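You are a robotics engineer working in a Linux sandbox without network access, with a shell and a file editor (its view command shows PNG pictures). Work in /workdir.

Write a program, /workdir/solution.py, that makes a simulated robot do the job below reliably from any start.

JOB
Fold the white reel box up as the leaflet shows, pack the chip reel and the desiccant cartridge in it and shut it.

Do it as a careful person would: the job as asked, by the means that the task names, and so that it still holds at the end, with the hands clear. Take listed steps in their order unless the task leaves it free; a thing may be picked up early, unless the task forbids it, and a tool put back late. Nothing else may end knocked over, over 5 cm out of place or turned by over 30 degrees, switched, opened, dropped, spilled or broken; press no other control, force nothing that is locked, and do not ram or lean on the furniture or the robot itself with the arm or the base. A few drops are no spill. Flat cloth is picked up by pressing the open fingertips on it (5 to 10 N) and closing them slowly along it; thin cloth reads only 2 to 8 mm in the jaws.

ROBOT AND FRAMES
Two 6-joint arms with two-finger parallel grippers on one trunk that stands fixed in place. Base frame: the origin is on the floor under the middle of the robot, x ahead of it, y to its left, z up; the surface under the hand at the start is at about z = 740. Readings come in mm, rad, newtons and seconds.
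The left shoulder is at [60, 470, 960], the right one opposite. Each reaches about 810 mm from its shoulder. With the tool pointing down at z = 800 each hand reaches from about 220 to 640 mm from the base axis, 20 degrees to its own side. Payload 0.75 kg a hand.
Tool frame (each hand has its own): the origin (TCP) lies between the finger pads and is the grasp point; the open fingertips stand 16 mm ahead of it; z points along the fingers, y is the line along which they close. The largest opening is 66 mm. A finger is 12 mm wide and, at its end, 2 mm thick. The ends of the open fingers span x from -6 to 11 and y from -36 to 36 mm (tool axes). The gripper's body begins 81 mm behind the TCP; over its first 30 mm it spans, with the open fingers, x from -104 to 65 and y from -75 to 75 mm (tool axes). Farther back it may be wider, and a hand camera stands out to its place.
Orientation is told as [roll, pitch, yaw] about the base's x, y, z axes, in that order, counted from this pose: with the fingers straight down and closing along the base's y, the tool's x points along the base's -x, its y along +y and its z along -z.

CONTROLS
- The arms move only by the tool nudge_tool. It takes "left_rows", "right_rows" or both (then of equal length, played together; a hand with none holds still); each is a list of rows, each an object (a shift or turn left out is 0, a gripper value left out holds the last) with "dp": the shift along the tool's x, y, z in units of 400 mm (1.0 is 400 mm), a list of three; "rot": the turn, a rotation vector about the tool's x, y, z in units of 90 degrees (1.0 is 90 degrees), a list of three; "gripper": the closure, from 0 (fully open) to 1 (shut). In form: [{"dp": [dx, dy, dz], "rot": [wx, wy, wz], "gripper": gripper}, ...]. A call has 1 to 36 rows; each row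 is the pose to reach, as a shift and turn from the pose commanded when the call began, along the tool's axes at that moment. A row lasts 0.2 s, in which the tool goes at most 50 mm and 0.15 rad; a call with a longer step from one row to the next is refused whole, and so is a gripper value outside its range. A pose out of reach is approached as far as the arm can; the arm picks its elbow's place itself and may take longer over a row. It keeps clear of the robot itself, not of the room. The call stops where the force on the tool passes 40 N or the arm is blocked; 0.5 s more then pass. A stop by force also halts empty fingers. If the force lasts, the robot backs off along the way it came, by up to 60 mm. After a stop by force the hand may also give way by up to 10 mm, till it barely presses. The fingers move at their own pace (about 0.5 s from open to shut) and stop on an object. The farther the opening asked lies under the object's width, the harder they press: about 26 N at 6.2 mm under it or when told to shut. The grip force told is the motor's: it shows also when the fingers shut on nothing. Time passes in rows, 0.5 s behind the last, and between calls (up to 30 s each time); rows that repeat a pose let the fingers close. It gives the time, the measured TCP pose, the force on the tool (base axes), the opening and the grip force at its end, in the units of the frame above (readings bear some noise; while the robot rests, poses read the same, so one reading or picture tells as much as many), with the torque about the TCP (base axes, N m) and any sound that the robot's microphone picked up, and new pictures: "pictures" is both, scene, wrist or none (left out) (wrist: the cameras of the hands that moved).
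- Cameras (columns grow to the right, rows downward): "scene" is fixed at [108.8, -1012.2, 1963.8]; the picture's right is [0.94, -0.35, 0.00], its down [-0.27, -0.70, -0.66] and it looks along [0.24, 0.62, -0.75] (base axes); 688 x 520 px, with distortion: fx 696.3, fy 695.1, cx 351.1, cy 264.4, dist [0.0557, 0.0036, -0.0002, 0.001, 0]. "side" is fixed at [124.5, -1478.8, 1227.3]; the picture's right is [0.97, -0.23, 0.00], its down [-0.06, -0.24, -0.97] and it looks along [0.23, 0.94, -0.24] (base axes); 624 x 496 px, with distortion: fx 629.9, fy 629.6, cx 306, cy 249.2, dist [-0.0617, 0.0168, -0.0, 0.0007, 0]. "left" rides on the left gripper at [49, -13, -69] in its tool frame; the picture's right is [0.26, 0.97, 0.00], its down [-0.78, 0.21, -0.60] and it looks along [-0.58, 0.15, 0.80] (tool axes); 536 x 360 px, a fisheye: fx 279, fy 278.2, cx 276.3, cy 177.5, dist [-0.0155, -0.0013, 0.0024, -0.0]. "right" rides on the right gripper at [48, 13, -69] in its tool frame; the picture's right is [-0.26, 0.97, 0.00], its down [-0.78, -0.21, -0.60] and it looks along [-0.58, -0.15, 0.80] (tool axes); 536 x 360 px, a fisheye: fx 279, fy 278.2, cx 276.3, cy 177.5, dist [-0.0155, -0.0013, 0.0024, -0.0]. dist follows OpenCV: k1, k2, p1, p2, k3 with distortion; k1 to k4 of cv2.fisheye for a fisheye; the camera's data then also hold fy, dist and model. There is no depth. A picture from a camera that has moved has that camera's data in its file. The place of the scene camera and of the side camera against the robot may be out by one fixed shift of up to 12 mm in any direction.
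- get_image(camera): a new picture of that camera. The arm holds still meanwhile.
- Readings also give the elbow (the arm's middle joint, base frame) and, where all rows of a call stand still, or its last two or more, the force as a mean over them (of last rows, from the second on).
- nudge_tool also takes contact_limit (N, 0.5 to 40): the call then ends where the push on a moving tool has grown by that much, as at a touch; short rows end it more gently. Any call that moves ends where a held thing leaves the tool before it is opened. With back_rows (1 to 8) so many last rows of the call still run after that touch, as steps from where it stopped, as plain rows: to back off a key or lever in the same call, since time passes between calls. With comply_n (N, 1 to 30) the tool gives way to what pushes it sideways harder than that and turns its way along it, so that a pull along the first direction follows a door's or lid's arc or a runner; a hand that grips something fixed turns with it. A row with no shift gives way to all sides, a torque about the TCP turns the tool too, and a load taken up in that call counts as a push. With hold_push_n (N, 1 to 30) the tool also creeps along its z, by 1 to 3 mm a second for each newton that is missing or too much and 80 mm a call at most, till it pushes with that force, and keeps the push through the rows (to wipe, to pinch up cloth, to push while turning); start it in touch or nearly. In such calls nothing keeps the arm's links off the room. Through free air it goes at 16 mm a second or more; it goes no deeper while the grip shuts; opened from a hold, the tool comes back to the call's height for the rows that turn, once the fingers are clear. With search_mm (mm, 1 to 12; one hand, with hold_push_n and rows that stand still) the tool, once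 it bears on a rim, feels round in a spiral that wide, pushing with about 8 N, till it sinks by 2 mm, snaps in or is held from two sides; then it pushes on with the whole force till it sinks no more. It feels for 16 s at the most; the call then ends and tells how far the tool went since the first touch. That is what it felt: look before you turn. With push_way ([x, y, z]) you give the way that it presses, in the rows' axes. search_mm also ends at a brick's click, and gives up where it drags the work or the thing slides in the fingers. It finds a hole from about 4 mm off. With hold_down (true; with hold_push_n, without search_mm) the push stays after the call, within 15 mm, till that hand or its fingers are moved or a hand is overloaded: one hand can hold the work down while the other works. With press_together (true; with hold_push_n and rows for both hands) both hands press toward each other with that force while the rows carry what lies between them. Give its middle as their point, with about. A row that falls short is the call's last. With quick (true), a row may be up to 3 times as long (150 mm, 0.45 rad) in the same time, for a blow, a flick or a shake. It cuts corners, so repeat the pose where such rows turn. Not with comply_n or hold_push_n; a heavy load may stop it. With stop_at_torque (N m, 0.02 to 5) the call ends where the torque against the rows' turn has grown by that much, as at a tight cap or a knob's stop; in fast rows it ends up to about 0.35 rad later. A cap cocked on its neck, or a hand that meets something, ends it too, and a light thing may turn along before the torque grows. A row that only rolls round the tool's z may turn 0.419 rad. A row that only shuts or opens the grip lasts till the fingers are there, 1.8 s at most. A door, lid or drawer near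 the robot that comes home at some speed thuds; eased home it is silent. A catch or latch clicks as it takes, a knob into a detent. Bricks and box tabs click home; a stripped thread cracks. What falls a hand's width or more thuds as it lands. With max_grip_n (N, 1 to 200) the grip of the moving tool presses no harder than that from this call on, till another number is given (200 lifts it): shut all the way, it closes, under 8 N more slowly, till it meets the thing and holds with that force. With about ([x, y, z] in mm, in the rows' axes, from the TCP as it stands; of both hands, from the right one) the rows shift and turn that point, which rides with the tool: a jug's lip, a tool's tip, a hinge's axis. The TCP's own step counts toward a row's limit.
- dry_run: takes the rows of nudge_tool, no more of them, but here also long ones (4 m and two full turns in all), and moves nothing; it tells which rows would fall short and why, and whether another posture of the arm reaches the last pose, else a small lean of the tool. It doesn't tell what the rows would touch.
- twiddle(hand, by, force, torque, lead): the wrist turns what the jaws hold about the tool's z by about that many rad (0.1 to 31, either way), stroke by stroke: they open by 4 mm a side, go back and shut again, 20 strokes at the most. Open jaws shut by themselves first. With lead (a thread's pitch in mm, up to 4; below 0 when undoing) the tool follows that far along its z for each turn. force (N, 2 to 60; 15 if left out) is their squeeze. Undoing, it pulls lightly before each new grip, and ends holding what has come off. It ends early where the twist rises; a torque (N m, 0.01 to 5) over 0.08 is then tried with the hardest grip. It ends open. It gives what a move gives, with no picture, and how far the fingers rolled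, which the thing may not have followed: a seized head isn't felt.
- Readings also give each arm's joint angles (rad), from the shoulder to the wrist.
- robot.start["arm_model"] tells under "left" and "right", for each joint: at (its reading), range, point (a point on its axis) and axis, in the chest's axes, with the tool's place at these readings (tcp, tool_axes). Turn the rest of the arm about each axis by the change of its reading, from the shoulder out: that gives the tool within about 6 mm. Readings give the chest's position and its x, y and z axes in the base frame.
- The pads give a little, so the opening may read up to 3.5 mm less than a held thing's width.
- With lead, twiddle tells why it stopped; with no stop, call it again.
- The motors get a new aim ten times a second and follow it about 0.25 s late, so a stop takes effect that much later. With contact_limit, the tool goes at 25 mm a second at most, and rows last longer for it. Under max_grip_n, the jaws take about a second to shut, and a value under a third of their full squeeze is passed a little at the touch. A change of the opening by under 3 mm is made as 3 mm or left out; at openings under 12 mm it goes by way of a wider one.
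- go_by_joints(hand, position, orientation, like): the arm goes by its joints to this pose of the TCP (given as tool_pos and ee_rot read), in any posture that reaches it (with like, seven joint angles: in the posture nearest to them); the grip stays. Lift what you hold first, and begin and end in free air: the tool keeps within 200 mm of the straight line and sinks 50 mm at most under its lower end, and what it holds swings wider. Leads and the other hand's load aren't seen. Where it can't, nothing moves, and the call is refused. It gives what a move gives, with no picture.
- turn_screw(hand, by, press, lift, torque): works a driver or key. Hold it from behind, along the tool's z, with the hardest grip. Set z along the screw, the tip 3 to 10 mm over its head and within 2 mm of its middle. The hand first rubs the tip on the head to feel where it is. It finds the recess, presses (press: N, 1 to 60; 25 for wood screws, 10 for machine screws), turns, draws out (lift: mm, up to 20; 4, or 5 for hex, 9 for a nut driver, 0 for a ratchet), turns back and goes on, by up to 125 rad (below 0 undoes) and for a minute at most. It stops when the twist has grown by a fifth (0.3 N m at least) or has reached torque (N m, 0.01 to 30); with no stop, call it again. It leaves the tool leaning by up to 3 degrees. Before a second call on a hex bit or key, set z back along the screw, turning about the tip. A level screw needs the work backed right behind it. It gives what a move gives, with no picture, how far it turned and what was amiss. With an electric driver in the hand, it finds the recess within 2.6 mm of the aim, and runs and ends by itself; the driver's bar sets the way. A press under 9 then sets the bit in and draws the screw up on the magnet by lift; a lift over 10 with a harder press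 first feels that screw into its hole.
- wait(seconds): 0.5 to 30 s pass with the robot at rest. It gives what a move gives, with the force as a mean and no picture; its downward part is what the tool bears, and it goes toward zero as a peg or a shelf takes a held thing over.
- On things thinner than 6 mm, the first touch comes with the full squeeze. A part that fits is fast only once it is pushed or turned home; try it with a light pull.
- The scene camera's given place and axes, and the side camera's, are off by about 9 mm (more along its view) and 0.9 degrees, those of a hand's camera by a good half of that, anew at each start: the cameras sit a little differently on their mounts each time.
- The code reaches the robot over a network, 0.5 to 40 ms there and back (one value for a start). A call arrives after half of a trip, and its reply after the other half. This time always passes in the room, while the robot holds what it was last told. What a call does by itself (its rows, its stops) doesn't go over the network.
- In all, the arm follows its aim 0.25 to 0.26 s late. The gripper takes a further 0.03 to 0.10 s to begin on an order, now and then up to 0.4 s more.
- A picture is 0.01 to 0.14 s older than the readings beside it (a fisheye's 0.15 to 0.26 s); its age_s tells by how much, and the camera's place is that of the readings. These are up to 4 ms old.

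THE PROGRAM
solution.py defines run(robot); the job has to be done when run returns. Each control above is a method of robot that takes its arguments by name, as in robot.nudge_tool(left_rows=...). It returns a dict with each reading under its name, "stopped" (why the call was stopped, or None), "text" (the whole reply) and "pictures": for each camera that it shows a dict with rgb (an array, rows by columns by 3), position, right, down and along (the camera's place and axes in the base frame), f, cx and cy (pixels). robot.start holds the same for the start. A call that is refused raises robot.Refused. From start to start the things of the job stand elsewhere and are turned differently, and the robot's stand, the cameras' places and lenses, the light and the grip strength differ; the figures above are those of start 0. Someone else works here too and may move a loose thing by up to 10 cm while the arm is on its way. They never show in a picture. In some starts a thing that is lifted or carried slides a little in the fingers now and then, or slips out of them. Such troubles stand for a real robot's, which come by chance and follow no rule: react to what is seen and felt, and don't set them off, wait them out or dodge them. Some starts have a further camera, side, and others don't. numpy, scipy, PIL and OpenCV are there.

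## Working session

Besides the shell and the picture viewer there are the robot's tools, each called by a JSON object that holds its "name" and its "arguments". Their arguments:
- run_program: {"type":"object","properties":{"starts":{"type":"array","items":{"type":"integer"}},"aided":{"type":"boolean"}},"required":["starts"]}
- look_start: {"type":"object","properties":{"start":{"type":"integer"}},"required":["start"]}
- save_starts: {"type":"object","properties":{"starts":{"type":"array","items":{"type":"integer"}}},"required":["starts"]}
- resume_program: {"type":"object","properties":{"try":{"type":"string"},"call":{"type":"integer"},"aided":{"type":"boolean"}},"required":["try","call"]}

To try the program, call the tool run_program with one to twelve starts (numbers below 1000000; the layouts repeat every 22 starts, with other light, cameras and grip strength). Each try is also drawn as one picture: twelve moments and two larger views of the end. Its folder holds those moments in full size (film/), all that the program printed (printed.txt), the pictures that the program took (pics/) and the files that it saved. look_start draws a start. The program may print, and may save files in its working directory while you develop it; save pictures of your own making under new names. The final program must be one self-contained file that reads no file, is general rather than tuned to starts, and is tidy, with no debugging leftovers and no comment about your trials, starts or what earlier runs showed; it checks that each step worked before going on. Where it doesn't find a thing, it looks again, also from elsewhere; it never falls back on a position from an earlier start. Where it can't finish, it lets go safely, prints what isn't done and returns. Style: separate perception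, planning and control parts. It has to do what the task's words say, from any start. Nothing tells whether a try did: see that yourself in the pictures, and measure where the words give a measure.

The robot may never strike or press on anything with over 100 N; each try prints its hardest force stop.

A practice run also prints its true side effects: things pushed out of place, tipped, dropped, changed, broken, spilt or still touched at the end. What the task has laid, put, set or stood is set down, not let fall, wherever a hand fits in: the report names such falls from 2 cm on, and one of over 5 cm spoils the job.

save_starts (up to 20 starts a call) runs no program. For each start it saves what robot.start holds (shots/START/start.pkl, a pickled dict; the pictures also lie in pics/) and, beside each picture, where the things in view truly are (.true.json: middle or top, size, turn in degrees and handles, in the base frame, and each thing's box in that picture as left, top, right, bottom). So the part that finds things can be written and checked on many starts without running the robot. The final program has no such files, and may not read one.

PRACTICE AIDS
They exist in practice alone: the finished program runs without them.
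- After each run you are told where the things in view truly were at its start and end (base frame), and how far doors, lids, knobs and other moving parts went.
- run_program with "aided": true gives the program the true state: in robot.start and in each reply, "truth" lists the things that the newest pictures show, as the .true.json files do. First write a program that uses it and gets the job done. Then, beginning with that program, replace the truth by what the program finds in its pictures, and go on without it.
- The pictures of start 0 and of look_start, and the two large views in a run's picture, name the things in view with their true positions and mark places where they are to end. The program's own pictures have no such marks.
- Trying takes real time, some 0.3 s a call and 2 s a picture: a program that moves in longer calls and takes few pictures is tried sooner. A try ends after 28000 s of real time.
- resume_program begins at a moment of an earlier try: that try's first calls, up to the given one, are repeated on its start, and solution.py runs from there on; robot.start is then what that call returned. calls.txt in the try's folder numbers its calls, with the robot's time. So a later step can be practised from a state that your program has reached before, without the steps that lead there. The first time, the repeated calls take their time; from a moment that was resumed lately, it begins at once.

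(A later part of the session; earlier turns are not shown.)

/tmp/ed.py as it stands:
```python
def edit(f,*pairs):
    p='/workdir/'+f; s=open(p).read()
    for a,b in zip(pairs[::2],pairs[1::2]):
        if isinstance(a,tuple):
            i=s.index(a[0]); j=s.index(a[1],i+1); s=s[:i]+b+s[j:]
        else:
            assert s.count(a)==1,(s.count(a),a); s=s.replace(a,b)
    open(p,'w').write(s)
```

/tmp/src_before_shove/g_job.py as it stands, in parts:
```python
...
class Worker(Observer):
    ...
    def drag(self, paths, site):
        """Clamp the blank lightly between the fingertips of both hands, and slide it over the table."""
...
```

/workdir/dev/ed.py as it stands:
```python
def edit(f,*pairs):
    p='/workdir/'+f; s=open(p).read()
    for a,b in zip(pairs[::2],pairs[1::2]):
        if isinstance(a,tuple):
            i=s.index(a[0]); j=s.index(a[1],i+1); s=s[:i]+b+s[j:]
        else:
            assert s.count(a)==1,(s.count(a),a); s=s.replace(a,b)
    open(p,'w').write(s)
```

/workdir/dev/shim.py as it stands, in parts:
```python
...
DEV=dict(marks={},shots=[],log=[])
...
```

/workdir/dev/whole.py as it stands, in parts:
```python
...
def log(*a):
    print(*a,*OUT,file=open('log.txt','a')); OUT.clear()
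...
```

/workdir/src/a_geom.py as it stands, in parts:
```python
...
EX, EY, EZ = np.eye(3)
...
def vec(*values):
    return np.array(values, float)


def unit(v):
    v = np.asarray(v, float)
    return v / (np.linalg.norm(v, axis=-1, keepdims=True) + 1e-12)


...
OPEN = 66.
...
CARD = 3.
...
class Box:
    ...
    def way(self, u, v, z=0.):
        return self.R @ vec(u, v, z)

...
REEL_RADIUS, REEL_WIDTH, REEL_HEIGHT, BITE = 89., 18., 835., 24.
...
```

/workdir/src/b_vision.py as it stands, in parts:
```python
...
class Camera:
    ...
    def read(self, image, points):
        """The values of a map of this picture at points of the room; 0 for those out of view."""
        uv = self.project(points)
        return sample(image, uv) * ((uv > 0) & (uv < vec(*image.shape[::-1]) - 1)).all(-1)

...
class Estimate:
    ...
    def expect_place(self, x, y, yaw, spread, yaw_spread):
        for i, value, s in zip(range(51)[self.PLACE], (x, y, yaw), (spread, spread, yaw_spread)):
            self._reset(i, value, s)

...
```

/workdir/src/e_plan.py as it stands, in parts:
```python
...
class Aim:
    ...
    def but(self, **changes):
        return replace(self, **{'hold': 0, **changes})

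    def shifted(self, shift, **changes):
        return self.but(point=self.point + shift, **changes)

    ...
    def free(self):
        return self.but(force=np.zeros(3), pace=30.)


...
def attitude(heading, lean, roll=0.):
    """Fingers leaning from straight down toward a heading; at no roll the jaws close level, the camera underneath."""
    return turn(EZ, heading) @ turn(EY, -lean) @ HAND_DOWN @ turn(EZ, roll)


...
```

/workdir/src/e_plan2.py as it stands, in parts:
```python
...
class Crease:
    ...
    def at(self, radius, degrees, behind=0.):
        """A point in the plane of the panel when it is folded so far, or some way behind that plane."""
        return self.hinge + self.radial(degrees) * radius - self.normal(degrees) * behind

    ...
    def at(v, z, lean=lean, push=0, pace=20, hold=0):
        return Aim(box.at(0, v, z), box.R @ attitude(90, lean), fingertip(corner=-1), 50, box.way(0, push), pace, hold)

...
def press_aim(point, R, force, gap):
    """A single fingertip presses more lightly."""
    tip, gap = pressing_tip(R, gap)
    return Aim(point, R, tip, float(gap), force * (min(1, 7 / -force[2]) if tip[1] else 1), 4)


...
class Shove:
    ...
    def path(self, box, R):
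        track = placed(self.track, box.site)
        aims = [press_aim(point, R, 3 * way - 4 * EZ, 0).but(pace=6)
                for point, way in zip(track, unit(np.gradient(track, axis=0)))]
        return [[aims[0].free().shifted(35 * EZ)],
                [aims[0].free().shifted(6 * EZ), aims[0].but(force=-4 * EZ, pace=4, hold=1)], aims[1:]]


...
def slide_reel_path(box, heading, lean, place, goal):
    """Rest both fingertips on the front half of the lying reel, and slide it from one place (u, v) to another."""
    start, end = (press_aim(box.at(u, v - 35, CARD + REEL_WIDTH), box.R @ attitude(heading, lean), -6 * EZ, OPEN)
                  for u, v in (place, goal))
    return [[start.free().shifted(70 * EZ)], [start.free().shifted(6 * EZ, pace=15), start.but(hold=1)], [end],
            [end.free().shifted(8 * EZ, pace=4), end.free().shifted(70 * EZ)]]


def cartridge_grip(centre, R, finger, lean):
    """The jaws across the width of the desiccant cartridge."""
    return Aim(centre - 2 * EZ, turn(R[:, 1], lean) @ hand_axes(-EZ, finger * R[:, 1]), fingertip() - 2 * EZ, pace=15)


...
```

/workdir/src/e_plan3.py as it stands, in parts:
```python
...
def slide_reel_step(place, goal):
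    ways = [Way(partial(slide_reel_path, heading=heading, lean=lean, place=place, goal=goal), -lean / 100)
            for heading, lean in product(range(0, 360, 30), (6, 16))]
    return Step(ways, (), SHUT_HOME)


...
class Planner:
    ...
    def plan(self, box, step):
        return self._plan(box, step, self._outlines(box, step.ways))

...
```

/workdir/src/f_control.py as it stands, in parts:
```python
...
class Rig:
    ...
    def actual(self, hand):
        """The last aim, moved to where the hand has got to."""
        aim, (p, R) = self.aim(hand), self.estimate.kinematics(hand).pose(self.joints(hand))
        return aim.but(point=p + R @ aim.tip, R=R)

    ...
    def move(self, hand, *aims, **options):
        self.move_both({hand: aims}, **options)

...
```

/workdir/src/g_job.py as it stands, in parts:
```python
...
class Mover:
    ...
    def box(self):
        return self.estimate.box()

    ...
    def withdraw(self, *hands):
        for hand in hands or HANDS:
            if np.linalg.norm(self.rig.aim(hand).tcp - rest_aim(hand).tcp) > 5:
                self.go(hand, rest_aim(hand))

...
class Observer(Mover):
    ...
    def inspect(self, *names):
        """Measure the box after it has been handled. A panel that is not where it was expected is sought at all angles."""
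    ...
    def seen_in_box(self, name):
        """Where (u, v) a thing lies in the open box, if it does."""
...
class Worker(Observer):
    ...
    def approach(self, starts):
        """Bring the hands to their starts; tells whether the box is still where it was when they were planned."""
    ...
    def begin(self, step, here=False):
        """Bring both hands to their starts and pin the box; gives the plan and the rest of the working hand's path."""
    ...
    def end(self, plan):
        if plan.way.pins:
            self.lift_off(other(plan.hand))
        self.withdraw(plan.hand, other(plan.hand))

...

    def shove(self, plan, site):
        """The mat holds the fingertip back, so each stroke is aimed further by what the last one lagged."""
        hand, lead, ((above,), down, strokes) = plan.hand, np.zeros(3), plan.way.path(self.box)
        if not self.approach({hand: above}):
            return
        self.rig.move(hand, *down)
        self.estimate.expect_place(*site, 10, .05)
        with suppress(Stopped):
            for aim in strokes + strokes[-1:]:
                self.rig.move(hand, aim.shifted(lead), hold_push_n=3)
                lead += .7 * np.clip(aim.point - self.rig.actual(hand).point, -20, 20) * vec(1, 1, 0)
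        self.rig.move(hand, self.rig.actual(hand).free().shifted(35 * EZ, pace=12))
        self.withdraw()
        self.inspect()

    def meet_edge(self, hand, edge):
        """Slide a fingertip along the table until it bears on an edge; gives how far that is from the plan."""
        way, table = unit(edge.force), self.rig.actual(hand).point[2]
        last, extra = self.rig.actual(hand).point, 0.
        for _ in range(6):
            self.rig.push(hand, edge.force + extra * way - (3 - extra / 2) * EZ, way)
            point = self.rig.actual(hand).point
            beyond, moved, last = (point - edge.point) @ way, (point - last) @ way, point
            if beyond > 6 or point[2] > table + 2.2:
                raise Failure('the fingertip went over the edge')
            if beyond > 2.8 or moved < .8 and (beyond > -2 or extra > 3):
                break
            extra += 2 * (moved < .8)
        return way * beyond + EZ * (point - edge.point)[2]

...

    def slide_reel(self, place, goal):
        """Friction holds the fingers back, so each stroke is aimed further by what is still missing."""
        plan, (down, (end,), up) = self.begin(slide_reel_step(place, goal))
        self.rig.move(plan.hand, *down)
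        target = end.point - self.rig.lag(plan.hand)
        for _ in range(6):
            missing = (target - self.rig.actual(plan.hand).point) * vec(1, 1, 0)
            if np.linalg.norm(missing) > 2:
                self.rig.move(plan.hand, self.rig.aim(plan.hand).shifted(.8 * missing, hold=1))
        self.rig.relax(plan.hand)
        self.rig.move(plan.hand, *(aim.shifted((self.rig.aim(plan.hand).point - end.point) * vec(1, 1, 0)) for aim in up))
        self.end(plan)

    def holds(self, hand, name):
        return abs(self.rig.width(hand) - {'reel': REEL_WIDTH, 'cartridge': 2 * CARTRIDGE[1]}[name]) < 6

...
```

```bash
cd /workdir && cat > /tmp/e1.py <<'EOF'
exec(open('/workdir/dev/ed.py').read())
edit('src/g_job.py',
('    def slide_reel(self, place, goal):','    def holds('),
'''    def slide_reel(self, place, goal):
        plan, (down, strokes, _) = self.begin(slide_reel_step(place, goal))
        self.rig.move(plan.hand, *down)
        self.drag(plan.hand, strokes, 5, 70)
        self.end(plan)

''',
('    def shove(self, plan, site):','    def meet_edge('),
'''    def drag(self, hand, strokes, push, rise):
        """Friction holds pressing fingertips back, so each stroke is aimed further by what the last one lagged."""
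        lead = np.zeros(3)
        with suppress(Stopped):
            for aim in strokes + strokes[-1:]:
                self.rig.move(hand, aim.shifted(lead), hold_push_n=push)
                lead += .7 * np.clip(aim.point - self.rig.actual(hand).point, -20, 20) * vec(1, 1, 0)
        self.rig.move(hand, self.rig.actual(hand).free().shifted(rise * EZ, pace=12))

    def shove(self, plan, site):
        (above,), down, strokes = plan.way.path(self.box)
        if self.approach({plan.hand: above}):
            self.rig.move(plan.hand, *down)
            self.estimate.expect_place(*site, 10, .05)
            self.drag(plan.hand, strokes, 3, 35)
            self.withdraw()
            self.inspect()

''')
edit('src/e_plan2.py',
('    start, end = (press_aim(box.at(u, v - 35','def cartridge_grip('),
'''    start, *strokes = (press_aim(box.at(u, v - 35, CARD + REEL_WIDTH), box.R @ attitude(heading, lean), -6 * EZ, OPEN)
                       for u, v in np.linspace(place, goal, 5))
    return [[start.free().shifted(70 * EZ)], [start.free().shifted(6 * EZ, pace=15), start.but(hold=1)],
            [aim.but(pace=2, hold=1) for aim in strokes], [strokes[-1].free().shifted(70 * EZ)]]


''')
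EOF
python3 /tmp/e1.py && grep -n "def drag" -A22 src/g_job.py && grep -n "def slide_reel" -A10 src/g_job.py src/e_plan2.py && dev/mk "free whole t5" 129_start44 575
```

```text
264:    def drag(self, hand, strokes, push, rise):
265-        """Friction holds pressing fingertips back, so each stroke is aimed further by what the last one lagged."""
266-        lead = np.zeros(3)
267-        with suppress(Stopped):
268-            for aim in strokes + strokes[-1:]:
269-                self.rig.move(hand, aim.shifted(lead), hold_push_n=push)
270-                lead += .7 * np.clip(aim.point - self.rig.actual(hand).point, -20, 20) * vec(1, 1, 0)
271-        self.rig.move(hand, self.rig.actual(hand).free().shifted(rise * EZ, pace=12))
272-
273-    def shove(self, plan, site):
274-        (above,), down, strokes = plan.way.path(self.box)
275-        if self.approach({plan.hand: above}):
276-            self.rig.move(plan.hand, *down)
277-            self.estimate.expect_place(*site, 10, .05)
278-            self.drag(plan.hand, strokes, 3, 35)
279-            self.withdraw()
280-            self.inspect()
281-
282-    def meet_edge(self, hand, edge):
283-        """Slide a fingertip along the table until it bears on an edge; gives how far that is from the plan."""
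284-        way, table = unit(edge.force), self.rig.actual(hand).point[2]
285-        last, extra = self.rig.actual(hand).point, 0.
286-        for _ in range(6):
src/g_job.py:378:    def slide_reel(self, place, goal):
src/g_job.py-379-        plan, (down, strokes, _) = self.begin(slide_reel_step(place, goal))
src/g_job.py-380-        self.rig.move(plan.hand, *down)
src/g_job.py-381-        self.drag(plan.hand, strokes, 5, 70)
src/g_job.py-382-        self.end(plan)
src/g_job.py-383-
src/g_job.py-384-    def holds(self, hand, name):
src/g_job.py-385-        return abs(self.rig.width(hand) - {'reel': REEL_WIDTH, 'cartridge': 2 * CARTRIDGE[1]}[name]) < 6
src/g_job.py-386-
src/g_job.py-387-    def take(self, name):
src/g_job.py-388-        """Pick a thing up from the table; gives the hand that holds it, and the path that would put it back."""
--
src/e_plan2.py:360:def slide_reel_path(box, heading, lean, place, goal):
src/e_plan2.py-361-    """Rest both fingertips on the front half of the lying reel, and slide it from one place (u, v) to another."""
src/e_plan2.py-362-    start, *strokes = (press_aim(box.at(u, v - 35, CARD + REEL_WIDTH), box.R @ attitude(heading, lean), -6 * EZ, OPEN)
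src/e_plan2.py-363-                       for u, v in np.linspace(place, goal, 5))
src/e_plan2.py-364-    return [[start.free().shifted(70 * EZ)], [start.free().shifted(6 * EZ, pace=15), start.but(hold=1)],
src/e_plan2.py-365-            [aim.but(pace=2, hold=1) for aim in strokes], [strokes[-1].free().shifted(70 * EZ)]]
src/e_plan2.py-366-
src/e_plan2.py-367-
src/e_plan2.py-368-def cartridge_grip(centre, R, finger, lean):
src/e_plan2.py-369-    """The jaws across the width of the desiccant cartridge."""
src/e_plan2.py-370-    return Aim(centre - 2 * EZ, turn(R[:, 1], lean) @ hand_axes(-EZ, finger * R[:, 1]), fingertip() - 2 * EZ, pace=15)
call 575
```

{"name": "resume_program", "arguments": {"try": "129_start44", "call": 575, "aided": true}}

```text
start 44: the program ran to its end; ended at 1625 s after 100 calls; force stops 0; side effects: none; picture: runs/136_start44/film.png
truly, at the start (base frame, mm): white reel box middle [437.0, -51.0, 741.0], turned 13.0 degrees; chip reel middle [527.0, -387.0, 835.0], turned 13.0 degrees; white reel box inside top [436.0, -50.0, 743.0], turned 13.0 degrees; desiccant cartridge middle [558.0, 379.0, 748.0], turned 62.0 degrees; white reel box back wall middle [406.0, 82.0, 741.0], turned to -0.0 degrees (shut 90.0, open 0.0); white reel box left back ear middle [277.0, 52.0, 741.0], turned to 0.0 degrees (shut 90.0, open 0.0); white reel box lid middle [376.0, 211.0, 741.0], turned to 0.0 degrees (shut 90.0, open 0.0); white reel box left lid wing middle [256.0, 187.0, 741.0], turned to 0.0 degrees (shut 90.0, open 0.0); white reel box left side middle [308.0, -81.0, 741.0], turned to 0.0 degrees (shut 90.0, open 0.0); white reel box left front ear middle [339.0, -215.0, 741.0], turned to 0.0 degrees (shut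 90.0, open 0.0); white reel box right back ear middle [535.0, 112.0, 741.0], turned to 0.0 degrees (shut 90.0, open 0.0); white reel box front wall middle [468.0, -185.0, 741.0], turned to -0.0 degrees (shut 90.0, open 0.0); white reel box right lid wing middle [494.0, 242.0, 741.0], turned to 0.0 degrees (shut 90.0, open 0.0); white reel box wall top middle [474.0, -213.0, 741.0], turned to -0.0 degrees (shut 90.0, open 0.0); white reel box inner wall middle [481.0, -241.0, 741.0], turned to 0.0 degrees (shut 90.0, open 0.0); white reel box lid flap middle [347.0, 335.0, 741.0], turned to 0.0 degrees (shut 90.0, open 0.0)
truly, at the end (base frame, mm): white reel box middle [386.0, -188.0, 741.0], turned -11.0 degrees; chip reel middle [389.0, -180.0, 752.0], turned -45.0 degrees; white reel box inside top [386.0, -187.0, 743.0], turned -11.0 degrees; desiccant cartridge middle [581.0, 538.0, 748.0], turned 0.0 degrees; white reel box wall top middle [366.0, -295.0, 793.0], turned to 86.9 degrees (shut 90.0, open 0.0); white reel box lid flap middle [440.0, 106.0, 941.0], turned to 60.5 degrees (shut 90.0, open 0.0); white reel box front wall middle [365.0, -298.0, 767.0], turned to 89.5 degrees (shut 90.0, open 0.0); white reel box inner wall middle [367.0, -291.0, 768.0], turned to 92.2 degrees (shut 90.0, open 0.0); reel holder middle [526.0, -388.0, 761.0], turned -77.0 degrees; white reel box right side middle [490.0, -208.0, 767.0], turned to 90.8 degrees (shut 90.0, open 0.0); white reel box left side middle [281.0, -169.0, 767.0], turned to 90.8 degrees (shut 90.0, open 0.0); white reel box left lid wing middle [327.0, 44.0, 863.0], turned to 94.7 degrees (shut 90.0, open 0.0); white reel box lid middle [428.0, 37.0, 846.0], turned to 8.5 degrees (shut 90.0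, open 0.0); white reel box right back ear middle [482.0, -95.0, 767.0], turned to 87.7 degrees (shut 90.0, open 0.0); white reel box right lid wing middle [523.0, 7.0, 863.0], turned to 96.6 degrees (shut 90.0, open 0.0); white reel box left back ear middle [329.0, -66.0, 767.0], turned to 87.5 degrees (shut 90.0, open 0.0)
truly, parts that move: white reel box back wall turns from 90 (shut) to 0 (open) degrees: -0 at the start, -0 to 36.1 on the way, 36 at the end; white reel box left back ear turns from 90 (shut) to 0 (open) degrees: 0 at the start, 0 to 87.5 on the way, 87.5 at the end; white reel box lid turns from 90 (shut) to 0 (open) degrees: 0 at the start, 0 to 8.5 on the way, 8.5 at the end; white reel box left lid wing turns from 90 (shut) to 0 (open) degrees: 0 at the start, 0 to 94.7 on the way, 94.7 at the end; white reel box left side turns from 90 (shut) to 0 (open) degrees: 0 at the start, 0 to 90.8 on the way, 90.8 at the end; white reel box left front ear turns from 90 (shut) to 0 (open) degrees: 0 at the start, 0 to 0 on the way, 0 at the end; white reel box right back ear turns from 90 (shut) to 0 (open) degrees: 0 at the start, 0 to 87.7 on the way, 87.7 at the end; white reel box front wall turns from 90 (shut) to 0 (open) degrees: -0 at the start, -0 to 89.5 on the way, 89.5 at the end
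```

```bash
cd /workdir && cut -c1-200 runs/136_start44/log.txt | grep -v "=>  E"; cat runs/136_start44/printed.txt; grep -n "def locate_box" -A32 src/c_find.py; grep -n "def find_packed" -A16 src/c_find.py
```

```text
   => in box [-14.9   6.7] [-15.   7.  12.] fit(-13,9,0 q0.50)
#579 t1444 slide_reel  r1:0.79 {1.00 r h150l6 E(0,3,0.1)}
goal (0, 4)
   => in box [-5.8  5.5] [-6.  6. 12.] fit(-5,6,0 q0.47)
back=37~2/36.0? lid=7~2/8.5
#595 t1471 slide_reel  r3:0.92 {1.00 r h270l6 E(0,3,0.0)}
goal (10, -5)
   => in box [ 4.9 -0.4] [ 4.  1. 12.] fit(5,-1,-0 q0.41)
back=37~2/36.0? lid=7~2/8.5
#611 t1505 slide_reel  r5:0.88 {1.00 r h270l6 E(0,3,0.0)}
goal (0, 4)
   => in box [5.4 1.7] [ 5.  2. 12.] fit(6,1,0 q0.44)
back=37~2/36.0? lid=7~2/8.5
#627 t1538 slide_reel  r7:0.83 {1.00 r h120l6 E(0,3,0.1)}
goal (-3, 28)
   => in box [-0.3 22.4] [-0. 22. 12.] fit(4,22,-0 q0.45)
back=38~2/36.0? lid=6~2/8.5
#643 t1565 slide_reel  r9:0.89 {1.00 r h270l6 E(0,3,0.1)}
goal (0, 4)
   => in box [1.1 7.8] [ 1.  8. 12.] fit(2,7,-0 q0.43)
back=38~2/36.0? lid=6~2/8.5
#659 t1600 slide_reel  r11:0.85 {1.00 r h150l6 E(0,3,0.1)}
goal (0, 4)
   => in box [1.6 7.7] [ 1.  8. 12.] fit(3,7,-0 q0.44)
back=38~2/36.0? lid=7~2/8.5
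106:def locate_box(estimate, shots, views, nearby):
107-    """Try the likeliest sites of the box on some shots and keep the one that fits best; tells whether any did."""
108-    sites = estimate.box().site + grid((-150, 150, 15), (-150, 150, 15), (-.9, .9, .1)) if nearby else \
109-        grid((250, 650, 25), (-475, 475, 25), (-np.pi, 3, np.pi / 18))
110-    best, most = None, 150
111-    for site in likely_sites(views, box_shape(estimate.shapes(estimate.box())[0]), sites, 4):
112-        trial = copy.deepcopy(estimate)
113-        trial.expect_place(*site, 20, .08)
114-        fits = [trial.update(shot)
115-                for shot in sorted(shots, key=lambda shot: -len(Edges(trial.box(), trial.camera(shot)[0]).points))]
116-        matched = sum(fit.count() for fit in fits if fit)
117-        if matched > most:
118-            best, most = trial, matched
119-    if best:
120-        estimate.x, estimate.P, estimate.outcomes = best.x, best.P, ()
121-    return best is not None
122-
123-
83:def find_packed(views, name, box):
84-    """The site of a thing that lies in the open box, the cartridge on top of the reel, if it is there."""
85-    shape, spread, turns, least = {
86-        'reel': (SHAPES['lying reel'].raised(CARD), vec(10, 10, .01), [0], .22),
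87-        'cartridge': (SHAPES['cartridge'].raised(CARD + REEL_WIDTH), vec(8, 8, .3), EIGHTHS, .42)}[name]
88-    site, shown = max((fit_site(views, shape, box.site + turned * EZ, spread) for turned in turns),
89-                      key=lambda fit: fit[1].max())
90-    return site if shown.max() > least else None
91-
92-
93-def find_table_edge(views):
94-    """The near border of the mat: its x at y = 0, and its slope."""
95-    lines, ys = grid((140, 420, 4), (-.2, .2, .01)), np.arange(-600, 601, 25.)
96-    points = np.stack(np.broadcast_arrays(lines[:, :1] + lines[:, 1:] * ys, ys, TABLE), -1)
97-    step = sum(camera.read(tones.mat, points + offset * EX).sum(1) * np.sign(offset)
98-               for camera, tones in views for offset in (-22, -7, 7, 22))
99-    return lines[np.argmax(step)]
```

```bash
cd /workdir && for f in runs/1[12][0-9]_start*/log.txt runs/131*/log.txt; do l=$(grep -m1 "in box" $f | cut -c1-60); [ -n "$l" ] && echo "$(echo $f | cut -d/ -f2) $l"; done | awk '{$2="";$3="";$4="";print}' | cut -d']' -f1 | tr '\n' ';'; echo; grep -n "def shapes" -A12 src/b_vision.py; grep -n "def update" -A40 src/b_vision.py; grep -n "def fit_site" -A22 src/c_find.py
```

```text
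122_start26    [-1.2 1.6;122_start28    [-8.5 7.2;122_start30    [-9.3 12. ;122_start31    [2.3 0.7;122_start32    [-1. 2.7;122_start33    [ 4. -4.8;122_start36    [6.9 0.4;122_start37    [-6.1 10.6;122_start39    [-11.5 6.9;122_start42    [3.2 0.3;126_start38    [ 5.3 -1.4;127_start48    [0.9 1.8;128_start40    [ 1.8 -0. ;128_start48    [-1.5 6.8;128_start58    [-3.6 5.5;128_start60    [2. 0.9;128_start64    [ 3.7 -1.2;129_start34    [3.4 0.1;129_start35    [-12.3 9.4;129_start44    [-14.7 6.9;129_start45    [ 3.5 -3.4;129_start46    [ 1.3 -2.2;129_start47    [1.2 1.1;129_start49    [ 3.2 -0.6;129_start51    [5.7 0.4;129_start58    [-6. 7.3;129_start63    [ 1. -0.2;131_start76    [ 2.5 -1.1;131_start84    [-3. 0.3;
306:    def shapes(self, box):
307-        """The shapes that a box may have until the next picture."""
308-        return [box.folded({name: angle for name, (angle, _) in outcome.items()}) for outcome in self.outcomes] or [box]
309-
310-    def _reset(self, index, value, spread):
311-        self.P[index, :] = self.P[:, index] = 0
312-        self.x[index], self.P[index, index] = value, spread ** 2
313-
314-    def expect_place(self, x, y, yaw, spread, yaw_spread):
315-        for i, value, s in zip(range(51)[self.PLACE], (x, y, yaw), (spread, spread, yaw_spread)):
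316-            self._reset(i, value, s)
317-
318-    def loosen_place(self, spread, yaw_spread):
448:    def update(self, shot, share=.55, count=18):
449-        """Take a shot in if the model fits it."""
450-        x, P, fit = max((self._fit_outcome(shot, outcome) for outcome in self.outcomes or [{}]),
451-                        key=lambda found: (found[2].matched - .6).sum())
452-        if fit.share() < share or fit.count() < count:
453-            return None
454-        self.x, self.P, self.outcomes = x, (P + P.T) / 2, ()
455-        return fit
456-
457-
54:def fit_site(views, shape, site, spread):
55-    """Lay a shape's outline on the views; gives the site, and how much of the outline shows in each view (-1 to 1)."""
56-    rng, prior, scatter = np.random.default_rng(0), site, np.diag(spread)
57-    for slack in np.geomspace(spread[0] / 2, .7, 7):
58-        trials = np.vstack([site, site + rng.standard_normal((400, 3)) @ scatter])
59-        steps = []
60-        for camera, tones in views:
61-            own, normals = silhouette(camera, shape, site)
62-            width = max(slack * camera.f[0] / np.linalg.norm(placed(own, site).mean(0) - camera.p), 1.)
63-            tone, uv = blur(getattr(tones, shape.tone), width * .7), camera.project(placed(own, trials))
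64-            steps.append(((sample(tone, uv - 1.3 * width * normals) - sample(tone, uv + 1.3 * width * normals))
65-                          * camera.sees(placed(own, site), 3)).mean(1) / 2)
66-        best = trials[np.argsort((((trials - prior) / spread) ** 2).sum(1) / 200 - np.sum(steps, 0))[:25]]
67-        site, scatter = best[:8].mean(0), 1.4 * np.linalg.cholesky(np.cov(best.T) + np.diag(spread / 50) ** 2).T
68-    return site, np.array(steps)[:, 0]
69-
70-
71-def find_thing(views, name, blocks):
72-    """Look for a thing all over the table, except where other things are."""
73-    sites, spread, turns = {'reel': (grid((230, 790, 20), (-720, 720, 20), (0, 2.8, np.pi / 8)), vec(14, 14, .25), [0]),
74-                            'cartridge': (grid((200, 790, 8), (-720, 720, 8), (0, 0, 1)), vec(10, 10, .4), EIGHTHS),
75-                            'leaflet': (grid((560, 1040, 20), (-560, 560, 25), (-.9, .9, .15)), vec(20, 20, .12), [0])}[name]
76-    for block in blocks:
```

```bash
cd /workdir && cat > /tmp/e1.py <<'EOF'
exec(open('/workdir/dev/ed.py').read())
edit('src/e_plan2.py',
('def slide_reel_path(','def cartridge_grip('),
'''def slide_reel_path(box, heading, lean, place, goal, play=4.5):
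    """Rest both fingertips on the front half of the lying reel, and slide it from one place (u, v) to another."""
    start, *strokes = (press_aim(box.at(u, v - 35, CARD + REEL_WIDTH), box.R @ attitude(heading, lean), -6 * EZ, OPEN)
                       for u, v in np.linspace(place, goal + play * unit(goal - place), 5))
    return [[start.free().shifted(70 * EZ)], [start.free().shifted(6 * EZ, pace=15), start.but(hold=1)],
            [aim.but(pace=2, hold=1) for aim in strokes], [strokes[-1].free().shifted(70 * EZ)]]


''')
EOF
python3 /tmp/e1.py && cat > dev/t5.py <<'EOF'
def trial(r,job):
    DEV['job']=job
    place=job.seen_in_box('reel')
    for goal in ((0,4),(9,0),(0,4),(2,-7),(0,4),(-8,12),(0,4)):
        job.slide_reel(place,vec(*goal)); log('goal',goal); place=job.seen_in_box('reel')
EOF
dev/mk "free whole t5" 129_start44 575
```

```text
call 575
```

{"name": "resume_program", "arguments": {"try": "129_start44", "call": 575, "aided": true}}

```text
start 44: the program ran to its end; ended at 1682 s after 116 calls; force stops 0; side effects: none; picture: runs/137_start44/film.png
truly, at the start (base frame, mm): white reel box middle [437.0, -51.0, 741.0], turned 13.0 degrees; chip reel middle [527.0, -387.0, 835.0], turned 13.0 degrees; white reel box inside top [436.0, -50.0, 743.0], turned 13.0 degrees; desiccant cartridge middle [558.0, 379.0, 748.0], turned 62.0 degrees; white reel box back wall middle [406.0, 82.0, 741.0], turned to -0.0 degrees (shut 90.0, open 0.0); white reel box left back ear middle [277.0, 52.0, 741.0], turned to 0.0 degrees (shut 90.0, open 0.0); white reel box lid middle [376.0, 211.0, 741.0], turned to 0.0 degrees (shut 90.0, open 0.0); white reel box left lid wing middle [256.0, 187.0, 741.0], turned to 0.0 degrees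 (shut 90.0, open 0.0); white reel box left side middle [308.0, -81.0, 741.0], turned to 0.0 degrees (shut 90.0, open 0.0); white reel box left front ear middle [339.0, -215.0, 741.0], turned to 0.0 degrees (shut 90.0, open 0.0); white reel box right back ear middle [535.0, 112.0, 741.0], turned to 0.0 degrees (shut 90.0, open 0.0); white reel box front wall middle [468.0, -185.0, 741.0], turned to -0.0 degrees (shut 90.0, open 0.0); white reel box right lid wing middle [494.0, 242.0, 741.0], turned to 0.0 degrees (shut 90.0, open 0.0); white reel box wall top middle [474.0, -213.0, 741.0], turned to -0.0 degrees (shut 90.0, open 0.0); white reel box inner wall middle [481.0, -241.0, 741.0], turned to 0.0 degrees (shut 90.0, open 0.0); white reel box lid flap middle [347.0, 335.0, 741.0], turned to 0.0 degrees (shut 90.0, open 0.0)
truly, at the end (base frame, mm): white reel box middle [386.0, -188.0, 741.0], turned -11.0 degrees; chip reel middle [388.0, -183.0, 752.0], turned -48.0 degrees; white reel box inside top [386.0, -187.0, 743.0], turned -11.0 degrees; desiccant cartridge middle [581.0, 538.0, 748.0], turned 0.0 degrees; white reel box wall top middle [366.0, -295.0, 793.0], turned to 86.9 degrees (shut 90.0, open 0.0); white reel box lid flap middle [440.0, 106.0, 941.0], turned to 60.5 degrees (shut 90.0, open 0.0); white reel box front wall middle [365.0, -298.0, 767.0], turned to 89.5 degrees (shut 90.0, open 0.0); white reel box inner wall middle [367.0, -291.0, 768.0], turned to 92.2 degrees (shut 90.0, open 0.0); reel holder middle [526.0, -388.0, 761.0], turned -77.0 degrees; white reel box right side middle [490.0, -208.0, 767.0], turned to 90.8 degrees (shut 90.0, open 0.0); white reel box left side middle [281.0, -169.0, 767.0], turned to 90.8 degrees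 (shut 90.0, open 0.0); white reel box left lid wing middle [327.0, 44.0, 863.0], turned to 94.7 degrees (shut 90.0, open 0.0); white reel box lid middle [428.0, 37.0, 846.0], turned to 8.5 degrees (shut 90.0, open 0.0); white reel box right back ear middle [482.0, -95.0, 767.0], turned to 87.7 degrees (shut 90.0, open 0.0); white reel box right lid wing middle [523.0, 7.0, 863.0], turned to 96.6 degrees (shut 90.0, open 0.0); white reel box left back ear middle [329.0, -66.0, 767.0], turned to 87.5 degrees (shut 90.0, open 0.0)
truly, parts that move: white reel box back wall turns from 90 (shut) to 0 (open) degrees: -0 at the start, -0 to 36.1 on the way, 36 at the end; white reel box left back ear turns from 90 (shut) to 0 (open) degrees: 0 at the start, 0 to 87.5 on the way, 87.5 at the end; white reel box lid turns from 90 (shut) to 0 (open) degrees: 0 at the start, 0 to 8.5 on the way, 8.5 at the end; white reel box left lid wing turns from 90 (shut) to 0 (open) degrees: 0 at the start, 0 to 94.7 on the way, 94.7 at the end; white reel box left side turns from 90 (shut) to 0 (open) degrees: 0 at the start, 0 to 90.8 on the way, 90.8 at the end; white reel box left front ear turns from 90 (shut) to 0 (open) degrees: 0 at the start, 0 to 0 on the way, 0 at the end; white reel box right back ear turns from 90 (shut) to 0 (open) degrees: 0 at the start, 0 to 87.7 on the way, 87.7 at the end; white reel box front wall turns from 90 (shut) to 0 (open) degrees: -0 at the start, -0 to 89.5 on the way, 89.5 at the end
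```

```bash
cd /workdir && cut -c1-200 runs/137_start44/log.txt | grep -v "=>  E"; cat runs/137_start44/printed.txt
```

```text
   => in box [-14.8   6.7] [-15.   7.  12.] fit(-13,9,1 q0.50)
#579 t1444 slide_reel  r1:0.92 {1.00 r h270l6 E(0,3,0.2)}
goal (0, 4)
   => in box [0.4 3.3] [ 0.  4. 12.] fit(1,3,-0 q0.44)
#595 t1478 slide_reel  r3:0.85 {1.00 r h270l6 E(0,3,0.1)}
goal (9, 0)
   => in box [9.8 1.3] [ 9.  2. 12.] fit(10,-1,0 q0.42)
#611 t1512 slide_reel  r5:0.85 {1.00 r h270l6 E(0,3,0.1)}
goal (0, 4)
   => in box [2.7 7. ] [ 3.  8. 12.] fit(4,6,0 q0.43)
#627 t1546 slide_reel  r7:0.85 {1.00 r h270l6 E(0,3,0.1)}
goal (2, -7)
   => in box [ 3.6 -6.3] [ 3. -6. 12.] fit(2,-7,-0 q0.46)
#643 t1580 slide_reel  r9:0.87 {1.00 r h270l6 E(0,3,0.2)}
goal (0, 4)
   => in box [3.1 2.7] [ 2.  4. 12.] fit(4,2,0 q0.43)
#659 t1614 slide_reel  r11:0.90 {1.00 r h270l6 E(0,3,0.2)}
goal (-8, 12)
   => in box [-1.7 11.2] [-2. 12. 12.] fit(0,11,0 q0.44)
#675 t1649 slide_reel  r13:0.93 {1.00 r h270l6 E(-0,3,0.2)}
goal (0, 4)
   => in box [2.1 4.2] [ 1.  5. 12.] fit(3,4,0 q0.44)
```

```bash
cd /workdir && python3 dev/wrapl.py; cat src/[a-y]_*.py > solution.py && python3 -m py_compile solution.py && python3 -m pyflakes solution.py 2>&1 | head; grep -n "nudge_reel\|nudge_step\|truth" solution.py; md5sum solution.py; wc solution.py; cp solution.py solution_138.py; rm -rf src_bak_138; cp -r src src_bak_138
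```

```text
python3.13: No module named pyflakes
cd7dda6efc274b5477777e8ba6952c1a  solution.py
  2833  16796 140451 solution.py
```

{"name": "run_program", "arguments": {"starts": [88,89,90,91,93,95,100,101,102,107,98,105]}}

```text
start 88: the program ran to its end; ended at 1650 s after 659 calls; force stops 0; side effects: none; picture: runs/138_start88/film.png
truly, at the start (base frame, mm): white reel box middle [437.0, -51.0, 741.0], turned 13.0 degrees; chip reel middle [527.0, -387.0, 835.0], turned 13.0 degrees; white reel box inside top [436.0, -50.0, 743.0], turned 13.0 degrees; desiccant cartridge middle [558.0, 379.0, 748.0], turned 62.0 degrees; white reel box left side middle [308.0, -81.0, 741.0], turned to 0.0 degrees (shut 90.0, open 0.0); white reel box left front ear middle [339.0, -215.0, 741.0], turned to 0.0 degrees (shut 90.0, open 0.0); white reel box front wall middle [468.0, -185.0, 741.0], turned to -0.0 degrees (shut 90.0, open 0.0); white reel box wall top middle [474.0, -213.0, 741.0], turned to -0.0 degrees (shut 90.0, open 0.0); white reel box left back ear middle [277.0, 52.0, 741.0], turned to 0.0 degrees (shut 90.0, open 0.0); white reel box left lid wing middle [256.0, 187.0, 741.0], turned to 0.0 degrees (shut 90.0, open 0.0); white reel box inner wall middle [481.0, -241.0, 741.0], turned to 0.0 degrees (shut 90.0, open 0.0); white reel box back wall middle [406.0, 82.0, 741.0], turned to -0.0 degrees (shut 90.0, open 0.0); white reel box lid middle [376.0, 211.0, 741.0], turned to 0.0 degrees (shut 90.0, open 0.0); white reel box right side middle [566.0, -22.0, 741.0], turned to 0.0 degrees (shut 90.0, open 0.0); white reel box right front ear middle [596.0, -156.0, 741.0], turned to 0.0 degrees (shut 90.0, open 0.0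); white reel box lid flap middle [347.0, 335.0, 741.0], turned to 0.0 degrees (shut 90.0, open 0.0)
truly, at the end (base frame, mm): white reel box middle [410.0, -12.0, 741.0], turned 2.0 degrees; chip reel middle [415.0, -10.0, 752.0], turned -42.0 degrees; white reel box inside top [410.0, -10.0, 743.0], turned 2.0 degrees; desiccant cartridge middle [413.0, -11.0, 770.0], turned 92.0 degrees; reel holder middle [526.0, -388.0, 761.0], turned -77.0 degrees; white reel box wall top middle [413.0, -120.0, 793.0], turned to 87.5 degrees (shut 90.0, open 0.0); white reel box front wall middle [413.0, -124.0, 767.0], turned to 89.5 degrees (shut 90.0, open 0.0); white reel box left front ear middle [336.0, -122.0, 767.0], turned to 89.6 degrees (shut 90.0, open 0.0); white reel box inner wall middle [413.0, -116.0, 768.0], turned to 91.7 degrees (shut 90.0, open 0.0); white reel box lid flap middle [413.0, -112.0, 765.0], turned to 85.7 degrees (shut 90.0, open 0.0); white reel box back wall middle [407.0, 101.0, 767.0], turned to 87.7 degrees (shut 90.0, open 0.0); white reel box left back ear middle [330.0, 95.0, 767.0], turned to 89.5 degrees (shut 90.0, open 0.0); white reel box right back ear middle [485.0, 99.0, 767.0], turned to 89.5 degrees (shut 90.0, open 0.0)
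truly, parts that move: white reel box left side turns from 90 (shut) to 0 (open) degrees: 0 at the start, 0 to 152.5 on the way, 90.8 at the end; white reel box left front ear turns from 90 (shut) to 0 (open) degrees: 0 at the start, -51.5 to 141.7 on the way, 89.6 at the end; white reel box front wall turns from 90 (shut) to 0 (open) degrees: -0 at the start, -0 to 90.6 on the way, 89.5 at the end; white reel box wall top turns from 90 (shut) to 0 (open) degrees: -0 at the start, -0 to 98.2 on the way, 87.5 at the end; white reel box left back ear turns from 90 (shut) to 0 (open) degrees: 0 at the start, -51.4 to 147.3 on the way, 89.5 at the end; white reel box left lid wing turns from 90 (shut) to 0 (open) degrees: 0 at the start, 0 to 160.7 on the way, 95.8 at the end; white reel box inner wall turns from 90 (shut) to 0 (open) degrees: 0 at the start, 0 to 110.1 on the way, 91.7 at the end; white reel box back wall turns from 90 (shut) to 0 (open) degrees: -0 at the start, -3.6 to 90.5 on the way, 87.7 at the end
The box is folded, packed and shut.

start 89: the program ran to its end; ended at 1901 s after 777 calls; force stops 1, the hardest at 40 N; side effects: none; picture: runs/138_start89/film.png
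truly, at the start (base frame, mm): white reel box middle [397.0, -148.0, 741.0], turned 12.0 degrees; chip reel middle [391.0, -429.0, 835.0], turned 30.0 degrees; white reel box inside top [396.0, -146.0, 743.0], turned 12.0 degrees; desiccant cartridge middle [569.0, 283.0, 748.0], turned -124.0 degrees; white reel box left back ear middle [239.0, -42.0, 741.0], turned to 0.0 degrees (shut 90.0, open 0.0); white reel box back wall middle [368.0, -14.0, 741.0], turned to -0.0 degrees (shut 90.0, open 0.0); white reel box left lid wing middle [220.0, 93.0, 741.0], turned to 0.0 degrees (shut 90.0, open 0.0); white reel box lid middle [341.0, 115.0, 741.0], turned to 0.0 degrees (shut 90.0, open 0.0); white reel box left front ear middle [296.0, -310.0, 741.0], turned to 0.0 degrees (shut 90.0, open 0.0); white reel box front wall middle [425.0, -282.0, 741.0], turned to -0.0 degrees (shut 90.0, open 0.0); white reel box left side middle [267.0, -176.0, 741.0], turned to 0.0 degrees (shut 90.0, open 0.0); white reel box wall top middle [431.0, -311.0, 741.0], turned to -0.0 degrees (shut 90.0, open 0.0); white reel box inner wall middle [437.0, -338.0, 741.0], turned to 0.0 degrees (shut 90.0, open 0.0); reel holder middle [390.0, -430.0, 761.0], turned -60.0 degrees; white reel box right back ear middle [497.0, 13.0, 741.0], turned to 0.0 degrees (shut 90.0, open 0.0); white reel box right lid wing middle [460.0, 144.0, 741.0], turned to 0.0 degrees (shut 90.0, open 0.0)
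truly, at the end (base frame, mm): white reel box middle [409.0, -8.0, 741.0], turned 2.0 degrees; chip reel middle [408.0, 9.0, 752.0], turned -42.0 degrees; white reel box inside top [408.0, -7.0, 743.0], turned 2.0 degrees; desiccant cartridge middle [407.0, -3.0, 770.0], turned 93.0 degrees; reel holder middle [390.0, -430.0, 761.0], turned -60.0 degrees; white reel box wall top middle [413.0, -117.0, 793.0], turned to 85.7 degrees (shut 90.0, open 0.0); white reel box front wall middle [413.0, -120.0, 767.0], turned to 89.5 degrees (shut 90.0, open 0.0); white reel box left front ear middle [336.0, -120.0, 767.0], turned to 89.6 degrees (shut 90.0, open 0.0); white reel box inner wall middle [413.0, -113.0, 768.0], turned to 93.4 degrees (shut 90.0, open 0.0); white reel box lid flap middle [413.0, -108.0, 765.0], turned to 85.7 degrees (shut 90.0, open 0.0); white reel box right front ear middle [490.0, -114.0, 767.0], turned to 89.6 degrees (shut 90.0, open 0.0); white reel box back wall middle [404.0, 104.0, 767.0], turned to 87.6 degrees (shut 90.0, open 0.0); white reel box left back ear middle [326.0, 97.0, 767.0], turned to 89.5 degrees (shut 90.0, open 0.0); white reel box right back ear middle [482.0, 103.0, 767.0], turned to 89.5 degrees (shut 90.0, open 0.0)
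truly, parts that move: white reel box left back ear turns from 90 (shut) to 0 (open) degrees: 0 at the start, -51.1 to 141.1 on the way, 89.5 at the end; white reel box back wall turns from 90 (shut) to 0 (open) degrees: -0 at the start, -3.6 to 90.5 on the way, 87.6 at the end; white reel box left lid wing turns from 90 (shut) to 0 (open) degrees: 0 at the start, 0 to 154.9 on the way, 92 at the end; white reel box lid turns from 90 (shut) to 0 (open) degrees: 0 at the start, -5.9 to 94.2 on the way, 94.1 at the end; white reel box left front ear turns from 90 (shut) to 0 (open) degrees: 0 at the start, -51.1 to 150.7 on the way, 89.6 at the end; white reel box front wall turns from 90 (shut) to 0 (open) degrees: -0 at the start, -0 to 90.6 on the way, 89.5 at the end; white reel box left side turns from 90 (shut) to 0 (open) degrees: 0 at the start, 0 to 152.4 on the way, 89.6 at the end; white reel box wall top turns from 90 (shut) to 0 (open) degrees: -0 at the start, -0 to 98.2 on the way, 85.7 at the end
The box is folded, packed and shut.

start 90: the program ran to its end; ended at 2209 s after 869 calls; force stops 0; side effects: none; picture: runs/138_start90/film.png
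truly, at the start (base frame, mm): white reel box middle [436.0, 159.0, 741.0], turned 26.0 degrees; chip reel middle [405.0, -291.0, 835.0], turned 1.0 degrees; white reel box inside top [435.0, 161.0, 743.0], turned 26.0 degrees; desiccant cartridge middle [554.0, 492.0, 748.0], turned -111.0 degrees; white reel box left front ear middle [378.0, -22.0, 741.0], turned to 0.0 degrees (shut 90.0, open 0.0); white reel box left side middle [317.0, 101.0, 741.0], turned to 0.0 degrees (shut 90.0, open 0.0); white reel box wall top middle [509.0, 10.0, 741.0], turned to -0.0 degrees (shut 90.0, open 0.0); white reel box front wall middle [496.0, 36.0, 741.0], turned to -0.0 degrees (shut 90.0, open 0.0); white reel box inner wall middle [521.0, -15.0, 741.0], turned to 0.0 degrees (shut 90.0, open 0.0); white reel box lid flap middle [261.0, 516.0, 741.0], turned to 0.0 degrees (shut 90.0, open 0.0); reel holder middle [403.0, -291.0, 761.0], turned -89.0 degrees; white reel box left back ear middle [257.0, 224.0, 741.0], turned to 0.0 degrees (shut 90.0, open 0.0); white reel box right front ear middle [615.0, 94.0, 741.0], turned to -0.0 degrees (shut 90.0, open 0.0); white reel box back wall middle [375.0, 283.0, 741.0], turned to -0.0 degrees (shut 90.0, open 0.0); white reel box right lid wing middle [426.0, 458.0, 741.0], turned to 0.0 degrees (shut 90.0, open 0.0); white reel box right side middle [554.0, 218.0, 741.0], turned to 0.0 degrees (shut 90.0, open 0.0)
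truly, at the end (base frame, mm): white reel box middle [412.0, 7.0, 741.0], turned 0.0 degrees; chip reel middle [416.0, 8.0, 752.0], turned -44.0 degrees; white reel box inside top [412.0, 8.0, 743.0], turned 0.0 degrees; desiccant cartridge middle [411.0, 9.0, 770.0], turned 120.0 degrees; reel holder middle [403.0, -291.0, 761.0], turned -89.0 degrees; white reel box wall top middle [411.0, -102.0, 793.0], turned to 88.2 degrees (shut 90.0, open 0.0); white reel box back wall middle [413.0, 119.0, 767.0], turned to 87.7 degrees (shut 90.0, open 0.0); white reel box left back ear middle [335.0, 116.0, 767.0], turned to 89.5 degrees (shut 90.0, open 0.0); white reel box front wall middle [411.0, -105.0, 767.0], turned to 89.4 degrees (shut 90.0, open 0.0); white reel box inner wall middle [411.0, -98.0, 768.0], turned to 91.0 degrees (shut 90.0, open 0.0); white reel box left front ear middle [334.0, -101.0, 767.0], turned to 89.6 degrees (shut 90.0, open 0.0); white reel box right back ear middle [491.0, 114.0, 767.0], turned to 89.5 degrees (shut 90.0, open 0.0); white reel box lid flap middle [411.0, -94.0, 765.0], turned to 85.7 degrees (shut 90.0, open 0.0); white reel box right front ear middle [488.0, -102.0, 767.0], turned to 89.6 degrees (shut 90.0, open 0.0)
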